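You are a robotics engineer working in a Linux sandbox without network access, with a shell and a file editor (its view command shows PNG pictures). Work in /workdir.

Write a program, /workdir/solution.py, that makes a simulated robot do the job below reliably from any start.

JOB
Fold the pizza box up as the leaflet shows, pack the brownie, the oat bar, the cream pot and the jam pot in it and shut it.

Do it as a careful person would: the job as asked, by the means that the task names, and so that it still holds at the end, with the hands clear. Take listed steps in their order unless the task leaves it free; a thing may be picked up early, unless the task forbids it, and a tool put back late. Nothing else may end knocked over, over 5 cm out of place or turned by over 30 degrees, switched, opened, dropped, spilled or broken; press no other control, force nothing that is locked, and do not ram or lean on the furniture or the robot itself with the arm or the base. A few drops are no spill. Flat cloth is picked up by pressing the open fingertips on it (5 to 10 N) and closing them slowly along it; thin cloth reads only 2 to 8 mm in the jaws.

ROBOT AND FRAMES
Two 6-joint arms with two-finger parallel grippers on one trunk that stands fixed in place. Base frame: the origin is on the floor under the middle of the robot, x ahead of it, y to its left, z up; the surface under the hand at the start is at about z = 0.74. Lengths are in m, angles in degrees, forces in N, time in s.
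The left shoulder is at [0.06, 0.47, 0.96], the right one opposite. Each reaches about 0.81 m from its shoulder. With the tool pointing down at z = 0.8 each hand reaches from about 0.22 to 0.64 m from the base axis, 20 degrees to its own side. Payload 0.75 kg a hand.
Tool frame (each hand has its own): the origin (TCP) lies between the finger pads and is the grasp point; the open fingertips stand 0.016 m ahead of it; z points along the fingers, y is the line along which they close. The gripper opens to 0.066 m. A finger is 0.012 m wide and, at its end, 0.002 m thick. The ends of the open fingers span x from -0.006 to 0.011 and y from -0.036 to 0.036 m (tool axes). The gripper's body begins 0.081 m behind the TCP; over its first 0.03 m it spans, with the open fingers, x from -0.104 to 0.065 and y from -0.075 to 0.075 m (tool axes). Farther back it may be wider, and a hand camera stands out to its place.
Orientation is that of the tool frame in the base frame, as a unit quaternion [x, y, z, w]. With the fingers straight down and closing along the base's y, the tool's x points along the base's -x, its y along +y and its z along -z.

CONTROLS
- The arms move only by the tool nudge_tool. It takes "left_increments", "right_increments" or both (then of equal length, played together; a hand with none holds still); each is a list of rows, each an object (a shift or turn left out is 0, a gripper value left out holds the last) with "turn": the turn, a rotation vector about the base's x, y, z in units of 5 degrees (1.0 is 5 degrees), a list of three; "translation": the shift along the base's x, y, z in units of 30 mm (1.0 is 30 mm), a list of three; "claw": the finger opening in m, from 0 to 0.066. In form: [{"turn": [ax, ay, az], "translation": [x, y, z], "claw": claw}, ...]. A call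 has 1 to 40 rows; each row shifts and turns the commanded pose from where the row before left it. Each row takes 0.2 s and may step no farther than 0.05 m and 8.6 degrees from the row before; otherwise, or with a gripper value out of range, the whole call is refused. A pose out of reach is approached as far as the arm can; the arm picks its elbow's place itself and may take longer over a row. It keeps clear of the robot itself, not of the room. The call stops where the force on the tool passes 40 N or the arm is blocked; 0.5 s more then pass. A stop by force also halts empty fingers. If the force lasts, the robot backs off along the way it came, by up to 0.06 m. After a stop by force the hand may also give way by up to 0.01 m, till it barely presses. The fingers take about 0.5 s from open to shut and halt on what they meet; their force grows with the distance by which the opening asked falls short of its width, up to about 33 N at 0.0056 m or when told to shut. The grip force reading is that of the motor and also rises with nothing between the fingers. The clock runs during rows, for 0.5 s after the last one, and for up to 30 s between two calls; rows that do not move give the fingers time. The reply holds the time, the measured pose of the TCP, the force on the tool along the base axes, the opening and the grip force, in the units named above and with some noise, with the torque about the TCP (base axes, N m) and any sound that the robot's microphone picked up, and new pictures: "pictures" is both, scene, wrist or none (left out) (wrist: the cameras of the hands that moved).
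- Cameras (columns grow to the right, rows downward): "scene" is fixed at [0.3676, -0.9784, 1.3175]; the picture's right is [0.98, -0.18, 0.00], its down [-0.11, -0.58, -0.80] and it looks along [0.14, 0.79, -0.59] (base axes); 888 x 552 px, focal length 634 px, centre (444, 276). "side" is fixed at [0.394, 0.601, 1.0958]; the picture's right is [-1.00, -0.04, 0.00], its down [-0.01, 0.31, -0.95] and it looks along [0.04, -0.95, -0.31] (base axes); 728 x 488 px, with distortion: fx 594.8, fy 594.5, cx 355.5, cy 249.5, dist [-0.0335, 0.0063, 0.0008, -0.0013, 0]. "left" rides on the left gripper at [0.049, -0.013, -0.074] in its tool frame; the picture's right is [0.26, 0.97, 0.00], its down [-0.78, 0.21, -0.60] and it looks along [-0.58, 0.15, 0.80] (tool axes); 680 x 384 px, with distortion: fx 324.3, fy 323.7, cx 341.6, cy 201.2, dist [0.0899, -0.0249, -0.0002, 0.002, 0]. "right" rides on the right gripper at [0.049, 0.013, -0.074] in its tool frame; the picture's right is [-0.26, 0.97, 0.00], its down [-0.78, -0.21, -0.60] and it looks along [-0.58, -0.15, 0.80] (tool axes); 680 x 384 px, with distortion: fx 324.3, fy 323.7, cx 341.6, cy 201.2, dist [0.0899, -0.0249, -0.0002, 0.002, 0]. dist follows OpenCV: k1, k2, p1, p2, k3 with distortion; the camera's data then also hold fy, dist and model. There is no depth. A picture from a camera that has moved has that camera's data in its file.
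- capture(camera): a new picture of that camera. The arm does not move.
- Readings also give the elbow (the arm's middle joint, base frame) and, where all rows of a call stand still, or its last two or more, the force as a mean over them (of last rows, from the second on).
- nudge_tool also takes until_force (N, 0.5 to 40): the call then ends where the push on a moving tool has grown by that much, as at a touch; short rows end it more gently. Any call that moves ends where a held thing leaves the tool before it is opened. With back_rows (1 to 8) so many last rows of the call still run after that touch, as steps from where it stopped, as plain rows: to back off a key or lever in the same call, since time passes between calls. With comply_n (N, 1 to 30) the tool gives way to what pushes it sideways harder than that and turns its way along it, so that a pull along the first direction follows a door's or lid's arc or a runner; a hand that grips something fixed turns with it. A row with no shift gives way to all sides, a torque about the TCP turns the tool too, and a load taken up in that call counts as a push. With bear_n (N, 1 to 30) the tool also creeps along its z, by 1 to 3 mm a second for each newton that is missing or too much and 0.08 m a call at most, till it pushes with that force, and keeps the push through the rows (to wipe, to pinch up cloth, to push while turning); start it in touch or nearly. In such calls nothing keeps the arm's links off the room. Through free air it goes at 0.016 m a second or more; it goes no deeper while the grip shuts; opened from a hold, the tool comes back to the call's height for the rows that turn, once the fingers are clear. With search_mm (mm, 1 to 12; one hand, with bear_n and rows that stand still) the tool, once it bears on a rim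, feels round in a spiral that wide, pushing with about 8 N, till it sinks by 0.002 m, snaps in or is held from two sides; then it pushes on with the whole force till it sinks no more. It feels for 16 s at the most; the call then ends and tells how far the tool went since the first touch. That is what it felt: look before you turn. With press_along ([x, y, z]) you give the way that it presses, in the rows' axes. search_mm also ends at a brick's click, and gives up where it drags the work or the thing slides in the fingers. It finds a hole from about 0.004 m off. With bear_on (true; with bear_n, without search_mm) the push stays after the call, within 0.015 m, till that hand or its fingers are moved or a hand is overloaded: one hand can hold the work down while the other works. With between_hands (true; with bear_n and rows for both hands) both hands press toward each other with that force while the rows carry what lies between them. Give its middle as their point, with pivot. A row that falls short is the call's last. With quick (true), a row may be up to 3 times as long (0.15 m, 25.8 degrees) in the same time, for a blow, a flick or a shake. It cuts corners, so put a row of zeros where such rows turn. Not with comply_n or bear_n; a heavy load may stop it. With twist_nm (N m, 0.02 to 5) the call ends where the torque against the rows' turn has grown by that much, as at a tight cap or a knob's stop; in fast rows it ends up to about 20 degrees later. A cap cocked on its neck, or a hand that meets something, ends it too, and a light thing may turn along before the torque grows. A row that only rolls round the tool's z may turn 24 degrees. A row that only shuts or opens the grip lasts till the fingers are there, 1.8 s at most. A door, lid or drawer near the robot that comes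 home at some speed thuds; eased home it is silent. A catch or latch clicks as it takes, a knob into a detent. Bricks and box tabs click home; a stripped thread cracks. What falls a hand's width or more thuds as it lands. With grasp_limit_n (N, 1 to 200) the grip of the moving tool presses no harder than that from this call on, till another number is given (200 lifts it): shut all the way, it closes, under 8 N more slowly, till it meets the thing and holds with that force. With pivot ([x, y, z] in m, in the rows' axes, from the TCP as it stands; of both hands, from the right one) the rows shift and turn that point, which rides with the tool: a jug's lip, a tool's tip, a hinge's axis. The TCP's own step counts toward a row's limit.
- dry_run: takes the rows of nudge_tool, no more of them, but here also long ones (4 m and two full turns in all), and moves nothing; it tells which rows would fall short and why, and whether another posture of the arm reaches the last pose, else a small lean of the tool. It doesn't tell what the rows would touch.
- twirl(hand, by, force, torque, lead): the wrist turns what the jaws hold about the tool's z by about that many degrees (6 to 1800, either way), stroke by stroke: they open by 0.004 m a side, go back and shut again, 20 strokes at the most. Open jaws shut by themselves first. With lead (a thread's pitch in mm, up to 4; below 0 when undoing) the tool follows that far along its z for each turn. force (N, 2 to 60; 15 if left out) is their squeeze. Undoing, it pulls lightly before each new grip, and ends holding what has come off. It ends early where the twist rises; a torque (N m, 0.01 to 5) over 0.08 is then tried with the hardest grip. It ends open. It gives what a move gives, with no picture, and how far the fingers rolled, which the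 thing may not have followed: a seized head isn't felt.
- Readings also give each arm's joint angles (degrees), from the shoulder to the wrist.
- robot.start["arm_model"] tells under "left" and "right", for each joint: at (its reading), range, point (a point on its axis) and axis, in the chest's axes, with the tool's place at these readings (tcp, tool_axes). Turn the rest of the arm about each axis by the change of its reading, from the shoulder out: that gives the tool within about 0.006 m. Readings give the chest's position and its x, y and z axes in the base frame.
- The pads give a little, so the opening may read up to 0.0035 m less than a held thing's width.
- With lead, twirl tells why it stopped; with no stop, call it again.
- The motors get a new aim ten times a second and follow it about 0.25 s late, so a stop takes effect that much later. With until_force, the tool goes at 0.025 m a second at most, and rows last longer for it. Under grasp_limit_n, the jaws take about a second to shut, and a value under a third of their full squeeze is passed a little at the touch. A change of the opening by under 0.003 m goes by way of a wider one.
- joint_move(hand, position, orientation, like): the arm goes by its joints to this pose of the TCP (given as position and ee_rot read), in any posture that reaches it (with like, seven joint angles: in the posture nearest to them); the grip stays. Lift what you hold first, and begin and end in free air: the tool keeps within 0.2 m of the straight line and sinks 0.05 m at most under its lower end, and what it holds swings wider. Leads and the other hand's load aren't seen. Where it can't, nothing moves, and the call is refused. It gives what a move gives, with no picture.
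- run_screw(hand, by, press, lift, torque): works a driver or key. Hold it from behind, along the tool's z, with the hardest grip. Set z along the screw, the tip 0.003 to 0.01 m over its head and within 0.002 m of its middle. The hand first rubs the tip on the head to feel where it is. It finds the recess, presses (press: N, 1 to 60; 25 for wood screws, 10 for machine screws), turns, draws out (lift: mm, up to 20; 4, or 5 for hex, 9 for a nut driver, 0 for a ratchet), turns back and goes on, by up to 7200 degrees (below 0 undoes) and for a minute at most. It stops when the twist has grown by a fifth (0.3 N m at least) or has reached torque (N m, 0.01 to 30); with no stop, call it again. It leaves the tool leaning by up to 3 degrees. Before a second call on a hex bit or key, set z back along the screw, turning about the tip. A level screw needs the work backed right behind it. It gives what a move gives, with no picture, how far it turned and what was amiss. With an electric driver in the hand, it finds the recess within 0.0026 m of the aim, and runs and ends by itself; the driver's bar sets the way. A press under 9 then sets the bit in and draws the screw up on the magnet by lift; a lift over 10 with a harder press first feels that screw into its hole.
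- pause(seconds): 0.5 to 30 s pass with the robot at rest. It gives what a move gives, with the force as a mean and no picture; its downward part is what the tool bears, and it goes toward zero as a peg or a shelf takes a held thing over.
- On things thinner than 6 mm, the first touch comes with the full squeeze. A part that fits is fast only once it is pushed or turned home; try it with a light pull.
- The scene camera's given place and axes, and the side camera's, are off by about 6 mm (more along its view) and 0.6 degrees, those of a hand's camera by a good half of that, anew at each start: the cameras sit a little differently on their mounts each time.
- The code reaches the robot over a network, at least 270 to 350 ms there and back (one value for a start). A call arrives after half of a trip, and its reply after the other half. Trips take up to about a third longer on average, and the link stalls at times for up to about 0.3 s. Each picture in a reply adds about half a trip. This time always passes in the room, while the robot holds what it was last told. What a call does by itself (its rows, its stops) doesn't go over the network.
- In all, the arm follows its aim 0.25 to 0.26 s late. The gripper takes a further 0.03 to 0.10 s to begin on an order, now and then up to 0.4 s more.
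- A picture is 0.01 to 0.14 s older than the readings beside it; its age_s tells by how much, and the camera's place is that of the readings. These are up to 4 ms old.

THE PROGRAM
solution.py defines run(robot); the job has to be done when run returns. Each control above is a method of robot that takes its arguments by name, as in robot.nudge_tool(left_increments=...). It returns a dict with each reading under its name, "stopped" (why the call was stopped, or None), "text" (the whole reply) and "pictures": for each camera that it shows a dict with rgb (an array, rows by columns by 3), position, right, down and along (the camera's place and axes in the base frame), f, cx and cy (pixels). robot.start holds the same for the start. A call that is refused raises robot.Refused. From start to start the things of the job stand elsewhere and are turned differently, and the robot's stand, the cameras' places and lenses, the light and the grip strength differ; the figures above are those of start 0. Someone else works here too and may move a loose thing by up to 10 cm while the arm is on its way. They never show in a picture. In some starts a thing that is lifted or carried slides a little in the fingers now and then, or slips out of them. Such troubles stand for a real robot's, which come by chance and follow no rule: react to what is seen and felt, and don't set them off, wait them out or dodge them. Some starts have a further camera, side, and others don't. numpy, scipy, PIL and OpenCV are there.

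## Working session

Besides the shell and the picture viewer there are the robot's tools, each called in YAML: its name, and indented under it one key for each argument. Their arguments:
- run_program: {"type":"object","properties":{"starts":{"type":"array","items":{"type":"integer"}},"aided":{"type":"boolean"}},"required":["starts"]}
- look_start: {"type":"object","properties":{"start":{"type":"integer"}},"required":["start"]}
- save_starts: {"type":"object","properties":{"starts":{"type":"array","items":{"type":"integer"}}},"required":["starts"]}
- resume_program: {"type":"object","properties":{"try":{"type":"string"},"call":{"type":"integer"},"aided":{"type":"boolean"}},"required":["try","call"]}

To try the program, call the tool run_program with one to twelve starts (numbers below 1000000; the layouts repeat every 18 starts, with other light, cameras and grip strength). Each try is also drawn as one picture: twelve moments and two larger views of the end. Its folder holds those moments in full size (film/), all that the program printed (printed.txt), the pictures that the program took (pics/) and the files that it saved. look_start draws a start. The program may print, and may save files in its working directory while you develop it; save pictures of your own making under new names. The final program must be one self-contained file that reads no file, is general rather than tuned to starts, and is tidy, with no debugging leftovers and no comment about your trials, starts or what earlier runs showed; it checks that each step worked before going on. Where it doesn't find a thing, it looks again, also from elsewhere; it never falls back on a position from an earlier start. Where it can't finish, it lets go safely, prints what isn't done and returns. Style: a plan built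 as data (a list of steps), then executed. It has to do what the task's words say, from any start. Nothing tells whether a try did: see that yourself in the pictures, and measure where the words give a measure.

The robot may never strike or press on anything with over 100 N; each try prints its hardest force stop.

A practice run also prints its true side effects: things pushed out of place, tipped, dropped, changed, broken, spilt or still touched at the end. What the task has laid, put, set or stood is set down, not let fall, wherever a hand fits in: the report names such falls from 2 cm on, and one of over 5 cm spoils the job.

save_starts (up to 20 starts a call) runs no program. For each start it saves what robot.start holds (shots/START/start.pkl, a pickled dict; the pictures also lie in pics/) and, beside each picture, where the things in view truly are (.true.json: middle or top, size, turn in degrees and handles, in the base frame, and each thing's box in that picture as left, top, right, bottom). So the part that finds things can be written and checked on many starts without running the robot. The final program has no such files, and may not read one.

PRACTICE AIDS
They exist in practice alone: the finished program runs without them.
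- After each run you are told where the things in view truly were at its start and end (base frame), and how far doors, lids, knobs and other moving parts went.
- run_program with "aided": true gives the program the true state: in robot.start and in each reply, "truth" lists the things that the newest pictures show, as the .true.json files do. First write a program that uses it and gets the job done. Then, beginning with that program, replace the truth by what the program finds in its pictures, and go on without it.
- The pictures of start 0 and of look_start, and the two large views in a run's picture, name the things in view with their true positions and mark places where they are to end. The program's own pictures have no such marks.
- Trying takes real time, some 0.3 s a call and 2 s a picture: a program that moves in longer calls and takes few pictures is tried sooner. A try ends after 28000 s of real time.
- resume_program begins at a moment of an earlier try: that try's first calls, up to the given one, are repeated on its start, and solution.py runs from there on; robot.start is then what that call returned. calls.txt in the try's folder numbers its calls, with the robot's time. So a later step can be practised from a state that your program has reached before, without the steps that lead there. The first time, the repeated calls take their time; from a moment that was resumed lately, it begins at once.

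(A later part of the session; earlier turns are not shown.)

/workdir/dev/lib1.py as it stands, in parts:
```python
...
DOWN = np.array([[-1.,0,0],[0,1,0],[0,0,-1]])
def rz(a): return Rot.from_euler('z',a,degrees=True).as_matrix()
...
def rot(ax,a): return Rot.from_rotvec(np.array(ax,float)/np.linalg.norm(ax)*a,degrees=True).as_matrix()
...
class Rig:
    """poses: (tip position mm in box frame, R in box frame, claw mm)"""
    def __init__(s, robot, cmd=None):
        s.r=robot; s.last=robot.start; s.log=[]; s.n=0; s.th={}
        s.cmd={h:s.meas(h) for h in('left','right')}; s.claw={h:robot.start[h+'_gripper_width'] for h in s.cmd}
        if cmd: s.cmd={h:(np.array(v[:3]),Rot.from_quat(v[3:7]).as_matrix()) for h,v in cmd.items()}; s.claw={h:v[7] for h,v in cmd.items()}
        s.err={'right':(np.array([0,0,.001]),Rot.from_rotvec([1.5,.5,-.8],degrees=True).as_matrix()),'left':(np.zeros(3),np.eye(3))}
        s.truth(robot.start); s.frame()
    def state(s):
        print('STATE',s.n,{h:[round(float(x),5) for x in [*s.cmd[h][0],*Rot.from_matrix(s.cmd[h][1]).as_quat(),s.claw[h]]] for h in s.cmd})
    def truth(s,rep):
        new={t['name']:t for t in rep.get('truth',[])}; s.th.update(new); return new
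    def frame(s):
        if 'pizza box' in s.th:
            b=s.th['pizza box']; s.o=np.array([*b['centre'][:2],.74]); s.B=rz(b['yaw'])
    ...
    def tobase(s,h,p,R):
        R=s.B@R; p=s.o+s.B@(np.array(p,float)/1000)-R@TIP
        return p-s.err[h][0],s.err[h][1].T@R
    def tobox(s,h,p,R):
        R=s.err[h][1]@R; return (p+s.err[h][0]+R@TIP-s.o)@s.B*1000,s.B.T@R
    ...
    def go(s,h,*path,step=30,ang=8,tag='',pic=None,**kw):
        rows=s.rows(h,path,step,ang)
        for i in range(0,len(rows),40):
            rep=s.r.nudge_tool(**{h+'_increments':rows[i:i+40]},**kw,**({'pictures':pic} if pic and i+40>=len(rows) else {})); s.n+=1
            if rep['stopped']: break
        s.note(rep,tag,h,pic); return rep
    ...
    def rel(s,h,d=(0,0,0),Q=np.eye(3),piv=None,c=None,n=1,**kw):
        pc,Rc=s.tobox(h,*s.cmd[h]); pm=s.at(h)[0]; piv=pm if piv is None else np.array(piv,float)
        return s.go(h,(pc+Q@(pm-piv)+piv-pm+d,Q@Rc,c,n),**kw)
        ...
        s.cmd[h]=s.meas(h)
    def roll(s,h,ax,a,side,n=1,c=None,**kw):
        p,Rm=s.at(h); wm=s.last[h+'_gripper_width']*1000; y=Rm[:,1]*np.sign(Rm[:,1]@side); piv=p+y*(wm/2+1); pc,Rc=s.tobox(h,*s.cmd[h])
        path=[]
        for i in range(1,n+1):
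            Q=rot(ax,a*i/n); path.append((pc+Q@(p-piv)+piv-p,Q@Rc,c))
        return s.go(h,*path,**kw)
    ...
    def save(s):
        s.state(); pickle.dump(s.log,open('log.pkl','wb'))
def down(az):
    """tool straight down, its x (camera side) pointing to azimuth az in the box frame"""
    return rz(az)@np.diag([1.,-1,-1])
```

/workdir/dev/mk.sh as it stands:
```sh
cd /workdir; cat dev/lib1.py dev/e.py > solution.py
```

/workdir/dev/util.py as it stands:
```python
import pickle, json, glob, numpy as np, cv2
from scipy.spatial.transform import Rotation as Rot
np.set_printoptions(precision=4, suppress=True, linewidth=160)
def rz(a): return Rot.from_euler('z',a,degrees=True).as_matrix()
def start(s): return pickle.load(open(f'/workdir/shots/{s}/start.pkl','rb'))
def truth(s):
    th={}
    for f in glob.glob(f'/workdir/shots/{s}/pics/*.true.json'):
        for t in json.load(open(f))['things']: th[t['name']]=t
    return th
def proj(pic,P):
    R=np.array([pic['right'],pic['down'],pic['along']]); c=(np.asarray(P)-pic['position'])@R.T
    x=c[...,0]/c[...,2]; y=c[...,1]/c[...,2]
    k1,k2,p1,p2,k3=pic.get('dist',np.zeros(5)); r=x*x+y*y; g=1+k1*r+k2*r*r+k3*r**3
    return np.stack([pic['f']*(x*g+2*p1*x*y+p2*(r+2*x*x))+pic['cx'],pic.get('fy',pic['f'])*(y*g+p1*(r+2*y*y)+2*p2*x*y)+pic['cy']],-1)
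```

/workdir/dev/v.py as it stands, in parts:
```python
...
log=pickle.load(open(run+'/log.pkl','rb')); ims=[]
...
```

run_program:
  starts: [0]
  aided: true

```text
start 0: the program ran to its end; ended at 21 s after 13 calls; force stops 0; side effects: snack box is still touched; picture: runs/010_start0/film.png
truly, at the start (base frame, m): pizza box middle [0.462, -0.25, 0.741], turned 169.0 degrees; brownie middle [0.557, 0.09, 0.757], turned -98.0 degrees; pizza box inside top [0.462, -0.252, 0.743], turned 169.0 degrees; oat bar middle [0.535, 0.0, 0.755], turned -15.0 degrees; cream pot middle [0.449, 0.113, 0.755], turned -102.0 degrees; jam pot middle [0.431, 0.025, 0.755], turned -102.0 degrees; pizza box right side middle [0.356, -0.23, 0.741], turned to 0.0 degrees (shut 90.0, open 0.0); pizza box right front ear middle [0.378, -0.116, 0.741], turned to -0.0 degrees (shut 90.0, open 0.0); pizza box front wall middle [0.484, -0.139, 0.741], turned to -0.0 degrees (shut 90.0, open 0.0); pizza box wall top middle [0.488, -0.114, 0.741], turned to 0.0 degrees (shut 90.0, open 0.0); pizza box right back ear middle [0.335, -0.34, 0.741], turned to 0.0 degrees (shut 90.0, open 0.0); pizza box back wall middle [0.441, -0.361, 0.741], turned to -0.0 degrees (shut 90.0, open 0.0); pizza box inner wall middle [0.493, -0.09, 0.741], turned to 0.0 degrees (shut 90.0, open 0.0); snack tray middle [0.494, 0.057, 0.742], turned -102.0 degrees; pizza box left side middle [0.569, -0.27, 0.741], turned to 0.0 degrees (shut 90.0, open 0.0); pizza box left front ear middle [0.59, -0.157, 0.741], turned to -0.0 degrees (shut 90.0, open 0.0)
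truly, at the end (base frame, m): pizza box middle [0.463, -0.25, 0.741], turned 169.0 degrees; brownie middle [0.557, 0.09, 0.757], turned -98.0 degrees; pizza box inside top [0.462, -0.252, 0.743], turned 169.0 degrees; oat bar middle [0.535, 0.0, 0.755], turned -15.0 degrees; cream pot middle [0.449, 0.113, 0.755], turned -102.0 degrees; jam pot middle [0.431, 0.025, 0.755], turned -102.0 degrees; pizza box left side middle [0.569, -0.27, 0.741], turned to 0.1 degrees (shut 90.0, open 0.0); pizza box left back ear middle [0.548, -0.381, 0.741], turned to 0.1 degrees (shut 90.0, open 0.0); pizza box left front ear middle [0.59, -0.157, 0.742], turned to 0.0 degrees (shut 90.0, open 0.0); pizza box back wall middle [0.441, -0.361, 0.741], turned to 0.1 degrees (shut 90.0, open 0.0); pizza box front wall middle [0.484, -0.139, 0.742], turned to 0.0 degrees (shut 90.0, open 0.0); pizza box wall top middle [0.488, -0.114, 0.742], turned to -0.0 degrees (shut 90.0, open 0.0); pizza box inner wall middle [0.493, -0.09, 0.742], turned to -0.0 degrees (shut 90.0, open 0.0); pizza box right side middle [0.356, -0.23, 0.742], turned to 0.0 degrees (shut 90.0, open 0.0); pizza box left lid wing middle [0.518, -0.488, 0.741], turned to 0.0 degrees (shut 90.0, open 0.0); pizza box right back ear middle [0.336, -0.34, 0.741], turned to 0.0 degrees (shut 90.0, open 0.0)
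truly, parts that move: pizza box right side turns from 90 (shut) to 0 (open) degrees: 0 at the start, 0 to 0 on the way, 0 at the end; pizza box right front ear turns from 90 (shut) to 0 (open) degrees: -0 at the start, -0 to -0 on the way, -0 at the end; pizza box front wall turns from 90 (shut) to 0 (open) degrees: -0 at the start, -0 to -0 on the way, 0 at the end; pizza box wall top turns from 90 (shut) to 0 (open) degrees: 0 at the start, 0 to 0 on the way, -0 at the end; pizza box right back ear turns from 90 (shut) to 0 (open) degrees: 0 at the start, 0 to 0 on the way, 0 at the end; pizza box back wall turns from 90 (shut) to 0 (open) degrees: -0 at the start, -0 to 0.1 on the way, 0.1 at the end; pizza box inner wall turns from 90 (shut) to 0 (open) degrees: 0 at the start, 0 to 0 on the way, -0 at the end; pizza box left side turns from 90 (shut) to 0 (open) degrees: 0 at the start, 0 to 0.1 on the way, 0.1 at the end
1 near r p=[-106.8    0.4   13.4] d=[4.7 0.4 1.4] dr=[-0.4 -1.7  0. ] F=[3.9 3.  3.4] T=[ 0.7 -1.9 -0.3] w=59.9 g=0.1   
2 bear r p=[-108.3   -0.2    3.5] d=[ 3.2 -0.2 -8.5] dr=[-0.5 -1.4 -0.2] F=[ 5.6  3.1 10.5] T=[ 2.1 -0.7 -1. ] w=59.2 g=0.1   
3 push r p=[-100.7    2.     3.1] d=[-5.2  2.  -8.9] dr=[-0.8 -0.4  0.2] F=[-14.6  -6.4   5.4] T=[0.6 1.7 0.9] w=60.7 g=2.4   box=[0. 0. 1.] yaw=169.0 tilt=0 
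4 bear r p=[-101.7    1.7    2.5] d=[-2.2  1.7 -9.5] dr=[-0.8 -0.3 -0.6] F=[14.  10.2 18.1] T=[ 0.9  5.8 -2.3] w=58.8 g=0.1   
5 roll r p=[-102.     1.3    1.8] d=[ -2.5   1.3 -10.9] dr=[-0.6 -0.7 -0.7] F=[ 0.7  0.9 18.7] T=[ 3.4  2.3 -1.8] w=58.5 g=0.0   box=[0. 0. 1.] yaw=169.0 tilt=0 
6 roll r p=[-102.6    1.     1.6] d=[ -2.9   1.  -12. ] dr=[-1.  -0.9 -0.7] F=[-6.4 -2.1 15.5] T=[ 2.2 -7.4 -0.9] w=60.3 g=0.5   box=[0. 0. 1.] yaw=169.0 tilt=0 
7 roll r p=[-102.6    0.7    2.5] d=[ -3.    0.7 -11.9] dr=[-1.2 -0.8 -0.3] F=[-6.6 -2.9 15.9] T=[ 2.  -7.9  0.1] w=60.3 g=1.5   box=[0. 0. 1.] yaw=169.0 tilt=0 
8 roll r p=[-102.5    0.4    3.6] d=[ -2.9   0.4 -11.6] dr=[-1.3 -0.6 -0.1] F=[-6.2 -2.6 15.5] T=[ 2.3 -7.5  0.7] w=60.3 g=0.7   box=[0. 0. 1.] yaw=169.0 tilt=0 
9 roll r p=[-102.6    0.3    4.5] d=[ -3.    0.3 -11.5] dr=[-1.2 -0.6 -0.1] F=[-5.1 -2.4 17.1] T=[ 2.4 -8.   0.7] w=60.3 g=0.6   box=[0. 0. 1.] yaw=169.0 tilt=0 
10 roll r p=[-102.6    0.     4.9] d=[ -3.    0.  -11.9] dr=[-1.3 -0.8 -0. ] F=[-3.9 -1.2 16.8] T=[ 2.6 -7.8 -0.1] w=60.3 g=0.5   box=[0. 0. 1.] yaw=169.0 tilt=0 
11 roll r p=[-102.5    0.1    6.2] d=[ -3.    0.1 -11.5] dr=[-1.2 -0.6  0. ] F=[-4.  -1.7 16.2] T=[ 2.2 -7.9  0.2] w=59.9 g=0.7   box=[0. 0. 1.] yaw=169.0 tilt=0 
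12 roll r p=[-102.3   -0.2    6.7] d=[ -2.8  -0.2 -11.8] dr=[-1.3 -0.5  0.1] F=[-3.4 -2.8 16.6] T=[ 2.4 -7.9  0.1] w=59.9 g=0.8   box=[0. 0. 1.] yaw=169.0 tilt=0 
13 roll r p=[-102.6   -0.4    7.7] d=[ -3.3  -0.4 -11.6] dr=[-1.2 -0.6  0.1] F=[-3.  -2.1 17.8] T=[ 2.8 -8.2  0.1] w=59.9 g=0.9   box=[-1.  -0.2  1. ] yaw=169.0 tilt=0 
STATE 13 {'left': [0.3506, 0.0529, 1.022, 0.002, 0.99998, 0.005, -0.003, 0.0659], 'right': [0.55721, -0.26851, 0.77409, -0.63999, 0.76403, -0.06969, 0.04259, 0.06]}
```

```bash
cd /workdir; python3 - <<'E'
s=open('/workdir/dev/lib1.py').read()
s=s.replace("def __init__(s, robot, cmd=None):\n","def __init__(s, robot, cmd=None, n=0):\n").replace("s.n=0; s.th={}","s.n=n; s.th={}")
s=s.replace("        s.truth(robot.start); s.frame()","        s.truth(robot.start)\n        if 'pizza box' not in s.th: s.truth(robot.capture(camera='scene')); s.n+=1\n        s.frame()")
open('/workdir/dev/lib1.py','w').write(s)
E
cat > dev/e.py <<'E'
def run(robot):
    g=Rig(robot,n=6); h='right'
    U=rz(180); ax=U[:,1]; u=U[:,0]
    b=lambda N:dict(bear_n=N,press_along=[0,0,-1])
    g.rel(h,c=46,n=4,tag='squeeze',pic='wrist',grasp_limit_n=14,**b(20))
    for a,n in ((2,2),(3,2),(5,3),(10,4),(10,4),(10,4),(10,4)):
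        g.roll(h,ax,-a,-u,n=n,tag='roll',pic='wrist',**b(20))
    g.rel(h,[0,0,40],c=66,n=3,tag='up',pic='both')
    g.save()
E
sh dev/mk.sh
```

```text
(no output)
```

resume_program:
  try: "010_start0"
  call: 6
  aided: true

```text
start 0: the program ran to its end; ended at 31 s after 9 calls; force stops 0; side effects: snack box is still touched; picture: runs/011_start0/film.png
truly, at the start (base frame, m): pizza box middle [0.462, -0.25, 0.741], turned 169.0 degrees; brownie middle [0.557, 0.09, 0.757], turned -98.0 degrees; pizza box inside top [0.462, -0.252, 0.743], turned 169.0 degrees; oat bar middle [0.535, 0.0, 0.755], turned -15.0 degrees; cream pot middle [0.449, 0.113, 0.755], turned -102.0 degrees; jam pot middle [0.431, 0.025, 0.755], turned -102.0 degrees; pizza box right side middle [0.356, -0.23, 0.741], turned to 0.0 degrees (shut 90.0, open 0.0); pizza box right front ear middle [0.378, -0.116, 0.741], turned to -0.0 degrees (shut 90.0, open 0.0); pizza box front wall middle [0.484, -0.139, 0.741], turned to -0.0 degrees (shut 90.0, open 0.0); pizza box wall top middle [0.488, -0.114, 0.741], turned to 0.0 degrees (shut 90.0, open 0.0); pizza box right back ear middle [0.335, -0.34, 0.741], turned to 0.0 degrees (shut 90.0, open 0.0); pizza box back wall middle [0.441, -0.361, 0.741], turned to -0.0 degrees (shut 90.0, open 0.0); pizza box inner wall middle [0.493, -0.09, 0.741], turned to 0.0 degrees (shut 90.0, open 0.0); snack tray middle [0.494, 0.057, 0.742], turned -102.0 degrees; pizza box left side middle [0.569, -0.27, 0.741], turned to 0.0 degrees (shut 90.0, open 0.0); pizza box left front ear middle [0.59, -0.157, 0.741], turned to -0.0 degrees (shut 90.0, open 0.0)
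truly, at the end (base frame, m): pizza box middle [0.469, -0.249, 0.741], turned 169.0 degrees; brownie middle [0.557, 0.09, 0.757], turned -98.0 degrees; pizza box inside top [0.468, -0.251, 0.743], turned 169.0 degrees; oat bar middle [0.535, 0.0, 0.755], turned -15.0 degrees; cream pot middle [0.449, 0.113, 0.755], turned -102.0 degrees; jam pot middle [0.431, 0.025, 0.755], turned -102.0 degrees; pizza box left side middle [0.575, -0.269, 0.742], turned to 0.2 degrees (shut 90.0, open 0.0); pizza box left back ear middle [0.554, -0.38, 0.742], turned to 0.2 degrees (shut 90.0, open 0.0); pizza box back wall middle [0.448, -0.36, 0.742], turned to 0.0 degrees (shut 90.0, open 0.0); pizza box left front ear middle [0.596, -0.156, 0.742], turned to 0.0 degrees (shut 90.0, open 0.0); pizza box front wall middle [0.489, -0.138, 0.742], turned to 0.1 degrees (shut 90.0, open 0.0); pizza box wall top middle [0.494, -0.113, 0.742], turned to 0.0 degrees (shut 90.0, open 0.0); pizza box right side middle [0.362, -0.229, 0.742], turned to 0.0 degrees (shut 90.0, open 0.0); pizza box inner wall middle [0.498, -0.089, 0.742], turned to 0.0 degrees (shut 90.0, open 0.0); pizza box right back ear middle [0.342, -0.34, 0.742], turned to 0.1 degrees (shut 90.0, open 0.0); pizza box left lid wing middle [0.524, -0.488, 0.742], turned to 0.0 degrees (shut 90.0, open 0.0)
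truly, parts that move: pizza box right side turns from 90 (shut) to 0 (open) degrees: 0 at the start, 0 to 0 on the way, 0 at the end; pizza box right front ear turns from 90 (shut) to 0 (open) degrees: -0 at the start, -0 to -0 on the way, -0 at the end; pizza box front wall turns from 90 (shut) to 0 (open) degrees: -0 at the start, -0 to 0.1 on the way, 0.1 at the end; pizza box wall top turns from 90 (shut) to 0 (open) degrees: 0 at the start, 0 to 0 on the way, 0 at the end; pizza box right back ear turns from 90 (shut) to 0 (open) degrees: 0 at the start, 0 to 0.1 on the way, 0.1 at the end; pizza box back wall turns from 90 (shut) to 0 (open) degrees: -0 at the start, -0 to 0.1 on the way, 0 at the end; pizza box inner wall turns from 90 (shut) to 0 (open) degrees: 0 at the start, 0 to 0 on the way, 0 at the end; pizza box left side turns from 90 (shut) to 0 (open) degrees: 0 at the start, 0 to 6.9 on the way, 0.2 at the end
7 squeeze r p=[-101.4    0.7    1.8] d=[ 1.1 -0.1 -0. ] dr=[-0.   0.   0.2] F=[-3.5 -1.1 13.5] T=[ 2.6 -6.8 -0.3] w=56.2 g=12.1   box=[-1.  -0.2  1. ] yaw=169.0 tilt=0 
8 roll r p=[-101.8    0.5    2.5] d=[ 0.7 -0.3 -0.3] dr=[-0.3 -0.2  0.2] F=[-0.9  0.7 22.5] T=[  3.7 -10.7  -0.7] w=56.2 g=12.1  LS=3 box=[-1.  -0.2  1. ] yaw=169.0 tilt=0 
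9 roll r p=[-101.7   -0.1    4.3] d=[ 0.9 -0.9 -0. ] dr=[-0.2 -0.   0.3] F=[ 0.2  1.3 22. ] T=[  3.6 -11.3  -0.6] w=56.2 g=11.4  LS=7 box=[-1.  -0.2  1. ] yaw=169.0 tilt=0 
10 roll r p=[-101.    -2.2    6.2] d=[ 1.3 -3.  -0.7] dr=[0.1 0.4 0.7] F=[ 2.7  0.4 23.2] T=[ 3.2 -8.6 -0.5] w=47.4 g=2.2   box=[-4.7 -1.9  1. ] yaw=169.0 tilt=0 
11 roll r p=[-101.2   -3.5   10.9] d=[ 0.2 -4.3 -0.2] dr=[0.3 0.5 0.7] F=[ 2.7  0.1 21.9] T=[ 3.3 -7.3 -1.1] w=46.6 g=0.5   box=[-5.7 -2.1  1. ] yaw=169.0 tilt=0 
12 roll r p=[-101.    -5.2   15.4] d=[-1.2 -6.   0.4] dr=[-0.3  1.   0.7] F=[ 4.8 -0.3 22.2] T=[ 3.7 -6.8 -1.8] w=45.9 g=0.1   box=[-6.7 -2.3  1. ] yaw=169.0 tilt=0 
13 roll r p=[-99.8  -7.5  20.5] d=[-2.4 -8.3  2. ] dr=[-0.4  1.7  0.7] F=[ 5.3  0.7 21.4] T=[ 0.6 -5.2  0.2] w=45.5 g=0.1   box=[-6.7 -2.3  1. ] yaw=169.0 tilt=0 
14 roll r p=[-97.6 -10.3  25.4] d=[ -3.  -11.1   3.9] dr=[-0.8  2.   0.9] F=[ 4.8  1.5 21.5] T=[ 0.3 -4.9 -0.2] w=45.1 g=0.1   box=[-6.7 -2.3  1. ] yaw=169.0 tilt=0 
15 up r p=[-90.1   2.   32.5] d=[  4.5   1.1 -29. ] dr=[ 1.6 -0.3  0.1] F=[-4.2 -5.  -0.1] T=[ 0.4  1.4 -1.1] w=65.5 g=0.1   box=[-6.7 -2.3  1. ] yaw=169.0 tilt=0 
STATE 15 {'left': [0.3508, 0.0527, 1.0226, 0.002, 0.99998, 0.005, -0.003, 0.0659], 'right': [0.54316, -0.2669, 0.81137, -0.5894, 0.69843, -0.31195, 0.25979, 0.066]}
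```

```bash
cd /workdir; cat > dev/e.py <<'E'
def run(robot):
    g=Rig(robot,n=6); h='right'
    U=rz(180); ax=U[:,1]; u=U[:,0]
    b=lambda N:dict(bear_n=N,press_along=[0,0,-1])
    g.rel(h,n=3,tag='press',**b(27))
    g.rel(h,c=46,n=4,tag='squeeze',pic='wrist',grasp_limit_n=24,**b(27))
    for a,n in ((3,2),(3,2),(2,1),(2,1),(2,1),(3,2),(5,2),(10,4),(10,4)):
        g.roll(h,ax,-a,-u,n=n,tag='roll',pic='wrist',**b(27))
    g.save()
E
sh dev/mk.sh
```

```text
(no output)
```

resume_program:
  try: "010_start0"
  call: 6
  aided: true

```text
start 0: the program ran to its end; ended at 28 s after 11 calls; force stops 1, the hardest at 40 N; side effects: snack box is still touched; picture: runs/012_start0/film.png
truly, at the start (base frame, m): pizza box middle [0.462, -0.25, 0.741], turned 169.0 degrees; brownie middle [0.557, 0.09, 0.757], turned -98.0 degrees; pizza box inside top [0.462, -0.252, 0.743], turned 169.0 degrees; oat bar middle [0.535, 0.0, 0.755], turned -15.0 degrees; cream pot middle [0.449, 0.113, 0.755], turned -102.0 degrees; jam pot middle [0.431, 0.025, 0.755], turned -102.0 degrees; pizza box right side middle [0.356, -0.23, 0.741], turned to 0.0 degrees (shut 90.0, open 0.0); pizza box right front ear middle [0.378, -0.116, 0.741], turned to -0.0 degrees (shut 90.0, open 0.0); pizza box front wall middle [0.484, -0.139, 0.741], turned to -0.0 degrees (shut 90.0, open 0.0); pizza box wall top middle [0.488, -0.114, 0.741], turned to 0.0 degrees (shut 90.0, open 0.0); pizza box right back ear middle [0.335, -0.34, 0.741], turned to 0.0 degrees (shut 90.0, open 0.0); pizza box back wall middle [0.441, -0.361, 0.741], turned to -0.0 degrees (shut 90.0, open 0.0); pizza box inner wall middle [0.493, -0.09, 0.741], turned to 0.0 degrees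 (shut 90.0, open 0.0); snack tray middle [0.494, 0.057, 0.742], turned -102.0 degrees; pizza box left side middle [0.569, -0.27, 0.741], turned to 0.0 degrees (shut 90.0, open 0.0); pizza box left front ear middle [0.59, -0.157, 0.741], turned to -0.0 degrees (shut 90.0, open 0.0)
truly, at the end (base frame, m): pizza box middle [0.476, -0.245, 0.741], turned 170.0 degrees; brownie middle [0.557, 0.09, 0.757], turned -98.0 degrees; pizza box inside top [0.476, -0.247, 0.743], turned 170.0 degrees; oat bar middle [0.535, 0.0, 0.755], turned -15.0 degrees; cream pot middle [0.449, 0.113, 0.755], turned -102.0 degrees; jam pot middle [0.431, 0.025, 0.755], turned -102.0 degrees; pizza box left side middle [0.582, -0.265, 0.742], turned to 1.3 degrees (shut 90.0, open 0.0); pizza box left back ear middle [0.562, -0.375, 0.742], turned to 0.4 degrees (shut 90.0, open 0.0); pizza box left front ear middle [0.603, -0.151, 0.742], turned to 0.2 degrees (shut 90.0, open 0.0); pizza box back wall middle [0.455, -0.356, 0.742], turned to 0.2 degrees (shut 90.0, open 0.0); pizza box front wall middle [0.496, -0.134, 0.742], turned to 0.4 degrees (shut 90.0, open 0.0); pizza box wall top middle [0.501, -0.109, 0.742], turned to -0.0 degrees (shut 90.0, open 0.0); pizza box inner wall middle [0.505, -0.085, 0.742], turned to -0.0 degrees (shut 90.0, open 0.0); pizza box right side middle [0.369, -0.225, 0.742], turned to 0.1 degrees (shut 90.0, open 0.0); pizza box left lid wing middle [0.532, -0.483, 0.742], turned to 0.0 degrees (shut 90.0, open 0.0); pizza box right back ear middle [0.349, -0.336, 0.742], turned to 0.1 degrees (shut 90.0, open 0.0)
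truly, parts that move: pizza box right side turns from 90 (shut) to 0 (open) degrees: 0 at the start, 0 to 0.1 on the way, 0.1 at the end; pizza box right front ear turns from 90 (shut) to 0 (open) degrees: -0 at the start, -0 to -0 on the way, -0 at the end; pizza box front wall turns from 90 (shut) to 0 (open) degrees: -0 at the start, -0 to 0.4 on the way, 0.4 at the end; pizza box wall top turns from 90 (shut) to 0 (open) degrees: 0 at the start, 0 to 0 on the way, -0 at the end; pizza box right back ear turns from 90 (shut) to 0 (open) degrees: 0 at the start, 0 to 0.1 on the way, 0.1 at the end; pizza box back wall turns from 90 (shut) to 0 (open) degrees: -0 at the start, -0 to 0.2 on the way, 0.2 at the end; pizza box inner wall turns from 90 (shut) to 0 (open) degrees: 0 at the start, 0 to 0 on the way, -0 at the end; pizza box left side turns from 90 (shut) to 0 (open) degrees: 0 at the start, 0 to 1.3 on the way, 1.3 at the end
7 press r p=[-103.4    0.8    1.6] d=[-0.9 -0.1 -0.2] dr=[-0.   0.3  0.4] F=[ 3.4  3.9 27.7] T=[  4.9 -13.1   1.2] w=61.4 g=4.9   
8 squeeze r p=[-104.7   -0.3    2.6] d=[0. 0. 0.] dr=[0. 0. 0.] F=[-8.3 -5.   5.3] T=[ 2.3 -4.1  0.6] w=47.0 g=2.0 stopped in row 1 (right hand): the force on the tool passed its limit at 40 N (the readings are from after the stop); the commanded pose is now the measured one LS=1 box=[ 0.2 -1.   1. ] yaw=170.0 tilt=0 
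9 roll r p=[-108.1   -2.5    3.8] d=[-3.4 -2.2 -0.1] dr=[-0.3  0.4 -0.1] F=[-2.7 -1.2 15.7] T=[ 2.5 -7.   0.1] w=47.0 g=2.0  LS=1 box=[-2.6 -2.5  1. ] yaw=170.0 tilt=0 
10 roll r p=[-111.5   -4.6    5.3] d=[-6.8 -4.3  0.1] dr=[-0.8  1.3 -0. ] F=[ 3.   1.2 23. ] T=[ 3.6 -9.2  0.5] w=47.0 g=2.8  LS=1 box=[-6.3 -4.3  1. ] yaw=170.0 tilt=0 
11 roll r p=[-112.9   -5.9    6.3] d=[-8.3 -5.6  0.2] dr=[-1.2  1.3  0.2] F=[ 2.5  1.4 23.9] T=[ 3.8 -9.4  0.3] w=47.0 g=2.4  LS=1 box=[-7.3 -4.5  1. ] yaw=170.0 tilt=0 
12 roll r p=[-113.5   -6.5    7.5] d=[-9.1 -6.2  0.6] dr=[-0.9  2.   0.2] F=[ 3.7  1.5 26.4] T=[  4.1 -10.2   0.2] w=47.0 g=2.7  LS=1 box=[-8.1 -5.6  1. ] yaw=170.0 tilt=0 
13 roll r p=[-114.    -7.1    8.2] d=[-9.7 -6.8  0.5] dr=[-1.4  1.8  0.4] F=[ 4.2  1.4 26.4] T=[ 4.6 -9.9 -0.1] w=46.6 g=2.0  LS=1 box=[-9.1 -5.8  1. ] yaw=170.0 tilt=0 
14 roll r p=[-114.9   -8.1    9.6] d=[-10.9  -7.8   0.6] dr=[-1.1  2.2  0.3] F=[ 5.6  2.1 30.1] T=[  4.8 -10.   -0.7] w=46.6 g=1.5  LS=1 box=[-10.  -6.   1.] yaw=170.0 tilt=0 
15 roll r p=[-115.1   -9.2   12.1] d=[-11.7  -8.9   1.1] dr=[-1.3  2.7  0.4] F=[ 5.7  0.8 30. ] T=[  4.7 -10.   -1.4] w=46.2 g=0.1  LS=1 box=[-10.8  -7.2   1. ] yaw=170.0 tilt=0 
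16 roll r p=[-114.9  -10.7   16.4] d=[-13.3 -10.4   1.7] dr=[-1.7  3.   0.6] F=[ 7.2  1.6 29. ] T=[ 5.1 -7.8 -2.6] w=45.1 g=0.1  LS=1 box=[-11.8  -7.4   1. ] yaw=170.0 tilt=0 
17 roll r p=[-114.1  -13.4   21.6] d=[-15.1 -13.1   3.5] dr=[-1.6  3.5  0.9] F=[ 6.8  2.  26.3] T=[ 1.6 -6.1  0.1] w=44.4 g=0.0  LS=1 box=[-12.8  -7.6   1. ] yaw=170.0 tilt=0 
STATE 17 {'left': [0.3508, 0.0527, 1.0226, 0.002, 0.99998, 0.005, -0.003, 0.0659], 'right': [0.54955, -0.26714, 0.76964, -0.60927, 0.7196, -0.25418, 0.21531, 0.046]}
```

```bash
cd /workdir/dev; python3 v.py 12 4 400 8-15:r:180,90,480,260
```

```text
(no output)
```

View /workdir/dev/a.png

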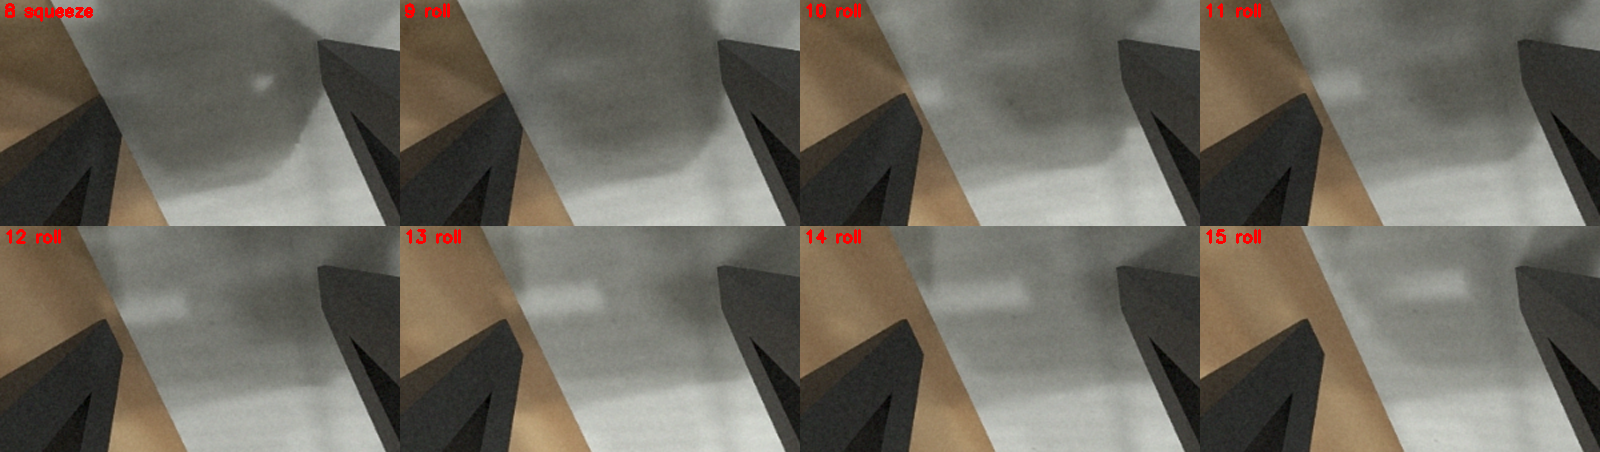

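```bash
cd /workdir; python3 - <<'E'
s=open('/workdir/dev/lib1.py').read()
s=s.replace("def roll(s,h,ax,a,side,n=1,c=None,**kw):","def roll(s,h,ax,a,side,n=1,c=None,d=(0,0,0),**kw):").replace("path.append((pc+Q@(p-piv)+piv-p,Q@Rc,c))","path.append((pc+Q@(p-piv)+piv-p+np.array(d)*i/n,Q@Rc,c))")
open('/workdir/dev/lib1.py','w').write(s)
E
cat > dev/e.py <<'E'
def run(robot):
    g=Rig(robot,n=6); h='right'
    U=rz(180); ax=U[:,1]; u=U[:,0]
    b=lambda N:dict(bear_n=N,press_along=[0,0,-1])
    g.rel(h,c=46,n=4,tag='squeeze',pic='wrist',grasp_limit_n=12,**b(18))
    g.rel(h,-10*u,n=3,tag='push',pic='wrist',**b(18))
    for a,n,d in ((4,2,3),(4,2,3),(4,2,3),(4,2,3),(5,2,3),(10,4,3),(10,4,3),(10,4,0)):
        g.roll(h,ax,-a,-u,n=n,d=-d*u,tag='roll',pic='wrist',**b(18))
    g.save()
E
sh dev/mk.sh
```

```text
(no output)
```

resume_program:
  try: "010_start0"
  call: 6
  aided: true

```text
start 0: the program ran to its end; ended at 35 s after 10 calls; force stops 0; side effects: snack box is still touched; picture: runs/013_start0/film.png
truly, at the start (base frame, m): pizza box middle [0.462, -0.25, 0.741], turned 169.0 degrees; brownie middle [0.557, 0.09, 0.757], turned -98.0 degrees; pizza box inside top [0.462, -0.252, 0.743], turned 169.0 degrees; oat bar middle [0.535, 0.0, 0.755], turned -15.0 degrees; cream pot middle [0.449, 0.113, 0.755], turned -102.0 degrees; jam pot middle [0.431, 0.025, 0.755], turned -102.0 degrees; pizza box right side middle [0.356, -0.23, 0.741], turned to 0.0 degrees (shut 90.0, open 0.0); pizza box right front ear middle [0.378, -0.116, 0.741], turned to -0.0 degrees (shut 90.0, open 0.0); pizza box front wall middle [0.484, -0.139, 0.741], turned to -0.0 degrees (shut 90.0, open 0.0); pizza box wall top middle [0.488, -0.114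, 0.741], turned to 0.0 degrees (shut 90.0, open 0.0); pizza box right back ear middle [0.335, -0.34, 0.741], turned to 0.0 degrees (shut 90.0, open 0.0); pizza box back wall middle [0.441, -0.361, 0.741], turned to -0.0 degrees (shut 90.0, open 0.0); pizza box inner wall middle [0.493, -0.09, 0.741], turned to 0.0 degrees (shut 90.0, open 0.0); snack tray middle [0.494, 0.057, 0.742], turned -102.0 degrees; pizza box left side middle [0.569, -0.27, 0.741], turned to 0.0 degrees (shut 90.0, open 0.0); pizza box left front ear middle [0.59, -0.157, 0.741], turned to -0.0 degrees (shut 90.0, open 0.0)
truly, at the end (base frame, m): pizza box middle [0.452, -0.247, 0.741], turned 168.0 degrees; brownie middle [0.557, 0.09, 0.757], turned -98.0 degrees; pizza box inside top [0.452, -0.249, 0.743], turned 168.0 degrees; oat bar middle [0.535, 0.0, 0.755], turned -15.0 degrees; cream pot middle [0.449, 0.113, 0.755], turned -102.0 degrees; jam pot middle [0.431, 0.025, 0.755], turned -102.0 degrees; pizza box left side middle [0.558, -0.269, 0.743], turned to 4.3 degrees (shut 90.0, open 0.0); pizza box left back ear middle [0.535, -0.379, 0.743], turned to 0.1 degrees (shut 90.0, open 0.0); pizza box left front ear middle [0.581, -0.156, 0.743], turned to -0.0 degrees (shut 90.0, open 0.0); pizza box back wall middle [0.429, -0.358, 0.741], turned to 0.1 degrees (shut 90.0, open 0.0); pizza box front wall middle [0.475, -0.136, 0.742], turned to 0.0 degrees (shut 90.0, open 0.0); pizza box wall top middle [0.48, -0.112, 0.742], turned to 0.0 degrees (shut 90.0, open 0.0); pizza box inner wall middle [0.485, -0.088, 0.742], turned to -0.0 degrees (shut 90.0, open 0.0); pizza box right side middle [0.346, -0.225, 0.742], turned to 0.0 degrees (shut 90.0, open 0.0); pizza box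 right back ear middle [0.324, -0.335, 0.742], turned to 0.0 degrees (shut 90.0, open 0.0); pizza box right front ear middle [0.37, -0.112, 0.742], turned to -0.0 degrees (shut 90.0, open 0.0)
truly, parts that move: pizza box right side turns from 90 (shut) to 0 (open) degrees: 0 at the start, 0 to 0 on the way, 0 at the end; pizza box right front ear turns from 90 (shut) to 0 (open) degrees: -0 at the start, -0 to -0 on the way, -0 at the end; pizza box front wall turns from 90 (shut) to 0 (open) degrees: -0 at the start, -0 to -0 on the way, 0 at the end; pizza box wall top turns from 90 (shut) to 0 (open) degrees: 0 at the start, 0 to 0 on the way, 0 at the end; pizza box right back ear turns from 90 (shut) to 0 (open) degrees: 0 at the start, 0 to 0 on the way, 0 at the end; pizza box back wall turns from 90 (shut) to 0 (open) degrees: -0 at the start, -0 to 0.1 on the way, 0.1 at the end; pizza box inner wall turns from 90 (shut) to 0 (open) degrees: 0 at the start, 0 to 0 on the way, -0 at the end; pizza box left side turns from 90 (shut) to 0 (open) degrees: 0 at the start, 0 to 19.8 on the way, 4.3 at the end
7 squeeze r p=[-101.     0.8    1.8] d=[1.5 0.  0. ] dr=[ 0.1 -0.1  0.3] F=[ 1.   1.5 12.7] T=[ 1.9 -5.3 -0.3] w=56.2 g=9.8   box=[-1.  -0.2  1. ] yaw=169.0 tilt=0 
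8 push r p=[-101.     0.7    2.8] d=[-8.5 -0.2  1. ] dr=[-0.9  1.8  0.2] F=[-12.8  -4.1  16.6] T=[ 2.4 -6.5 -0.3] w=56.2 g=9.9  LS=3 box=[-1.  -0.2  1. ] yaw=169.0 tilt=0 
9 roll r p=[-100.5   -0.     5.2] d=[-11.1  -0.8   1.4] dr=[-0.8  2.1  0.3] F=[-10.7  -1.8  17.4] T=[ 1.2 -5.9  0.9] w=55.9 g=9.9  LS=8 box=[-1.  -0.2  1. ] yaw=169.0 tilt=0 
10 roll r p=[-98.8  -0.5   7.3] d=[-12.5  -1.4   1.4] dr=[-1.   2.5  0.4] F=[-13.7  -5.1  18.1] T=[ 2.  -7.6  0.4] w=55.5 g=9.5  LS=14 box=[ 1.2 -0.8  1. ] yaw=169.0 tilt=0 
11 roll r p=[-97.8  -0.6   9.6] d=[-14.9  -1.5   1.7] dr=[-1.   2.7  0.4] F=[-14.3  -3.8  19.9] T=[ 2.4 -7.2  0.2] w=55.1 g=10.0  LS=20 box=[ 2.2 -0.6  1. ] yaw=169.0 tilt=0 
12 roll r p=[-93.2  -1.4  10.3] d=[-13.8  -2.2   0.5] dr=[-1.   2.7  0.6] F=[-10.5  -2.2  18.8] T=[ 2.  -2.9  0.5] w=47.4 g=0.1  LS=4 box=[ 2.2 -0.6  1. ] yaw=169.0 tilt=0 
13 roll r p=[-90.2  -2.   12.3] d=[-14.4  -2.8   0.4] dr=[-1.1  2.8  0.7] F=[-11.2  -3.   19.4] T=[ 2.4 -3.3 -0.5] w=44.0 g=0.1  LS=4 box=[ 3.1 -0.4  1. ] yaw=169.0 tilt=0 
14 roll r p=[-87.8  -3.2  16.7] d=[-16.8  -4.    1.3] dr=[-1.1  2.8  0.5] F=[-13.4  -3.5  19.7] T=[ 1.9 -0.5 -1.1] w=43.3 g=0.0  LS=4 box=[ 4.3 -1.2  1. ] yaw=169.0 tilt=0 
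15 roll r p=[-82.6  -5.5  21.6] d=[-16.8  -6.3   3. ] dr=[-1.2  3.2  0.6] F=[-13.8  -5.2  19.8] T=[-0.6 -0.7  1.2] w=42.9 g=0.1  LS=4 box=[ 8.2 -0.4  1. ] yaw=169.0 tilt=0 
16 roll r p=[-77.5  -8.5  25.7] d=[-14.6  -9.4   4.4] dr=[-1.5  3.7  0.2] F=[-5.8 -0.2 23. ] T=[ 0.1 -1.3  0.5] w=43.3 g=0.1  LS=4 box=[10.4 -1.   1. ] yaw=168.0 tilt=0 
STATE 16 {'left': [0.3508, 0.0527, 1.0226, 0.002, 0.99998, 0.005, -0.003, 0.0659], 'right': [0.51184, -0.26082, 0.771, -0.58725, 0.69556, -0.31802, 0.26493, 0.046]}
```

```bash
cd /workdir
cat > dev/kin.py <<'E'
class Chain:
    J=[0,1,3,4,5,6]
    def __init__(s,m,chest):
        s.at=np.array(m['at'])[s.J]; s.rng=np.array(m['range'])[s.J]; s.pt=np.array(m['point'])[s.J]+chest
        s.ax=np.array(m['axis'])[s.J]; s.ax/=np.linalg.norm(s.ax,axis=1)[:,None]
        s.p=np.array(m['tcp'])+chest; s.R=Rot.from_matrix(np.array(m['tool_axes']).T).as_matrix()
    def fk(s,q,full=False):
        Rs=Rot.from_rotvec(s.ax*np.radians(q-s.at)[:,None]).as_matrix(); R=np.eye(3); t=np.zeros(3); A=[];P=[]
        for i in range(6):
            A.append(R@s.ax[i]); P.append(R@s.pt[i]+t); t=t+R@(s.pt[i]-Rs[i]@s.pt[i]); R=R@Rs[i]
        p=R@s.p+t
        if full: return p,R@s.R,np.array(A),np.array(P)
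        return p,R@s.R
    def ik(s,p,R,q):
        q=np.array(q,float)
        for i in range(60):
            p0,R0,A,P=s.fk(q,True); e=np.r_[p-p0,.2*Rot.from_matrix(R@R0.T).as_rotvec()]
            if np.linalg.norm(e)<2e-5: break
            J=np.vstack([np.cross(A,p0-P).T,.2*A.T]); d=np.degrees(J.T@np.linalg.solve(J@J.T+1e-5*np.eye(6),e))
            q=np.clip(q+d*min(1,20/np.abs(d).max()),s.rng[:,0],s.rng[:,1])
        return q,np.linalg.norm(e)
E
cat > dev/e.py <<'E'
def run(robot):
    g=Rig(robot); h='right'; g.err[h]=(np.zeros(3),np.eye(3))
    ch=Chain(robot.start['arm_model'][h],np.array(robot.start['chest position']))
    import io,contextlib
    rng=np.random.default_rng(int(g.o[0]*1000)); q=ch.at; k=0
    with contextlib.redirect_stdout(io.StringIO()):
        g.go('left',(*g.tobox('left',np.array([.33,.33,1.02]),DOWN),66))
        while k<36:
            R=rot([*rng.normal(size=2),0],rng.uniform(0,42))@down(rng.uniform(-130,130))
            look=R@np.array([-.58,-.15,.8]); tgt=np.array([rng.uniform(-50,50),rng.choice([-120,-120,130,260]),0])
            if look[2]>-.6: continue
            p=tgt-look*rng.uniform(170,260)-R@[49,13,-90]
            if p[2]<50: continue
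            pb,Rb=g.tobase(h,p,R); p0,R0=g.cmd[h]; qq=q; ok=(pb-.12*Rb[:,2])[0]<.52 and pb[0]>.3 and pb[1]<0
            rv=Rot.from_matrix(Rb@R0.T).as_rotvec()
            for t in np.linspace(0,1,12)[1:]:
                if not ok: break
                q2,e=ch.ik(p0+t*(pb-p0),Rot.from_rotvec(rv*t).as_matrix()@R0,qq); ok=e<1e-4 and q2[4]>15 and abs(q2[5])<165; qq=q2
            if not ok: continue
            q=qq; k+=1
            g.go(h,(p,R,66),step=45,pic='wrist')
    g.log.append(('start',dict(robot.start),None,0)); g.save()
E
echo 'cd /workdir; cat dev/lib1.py dev/kin.py dev/e.py > solution.py' > dev/mk.sh; sh dev/mk.sh
```

```text
(no output)
```

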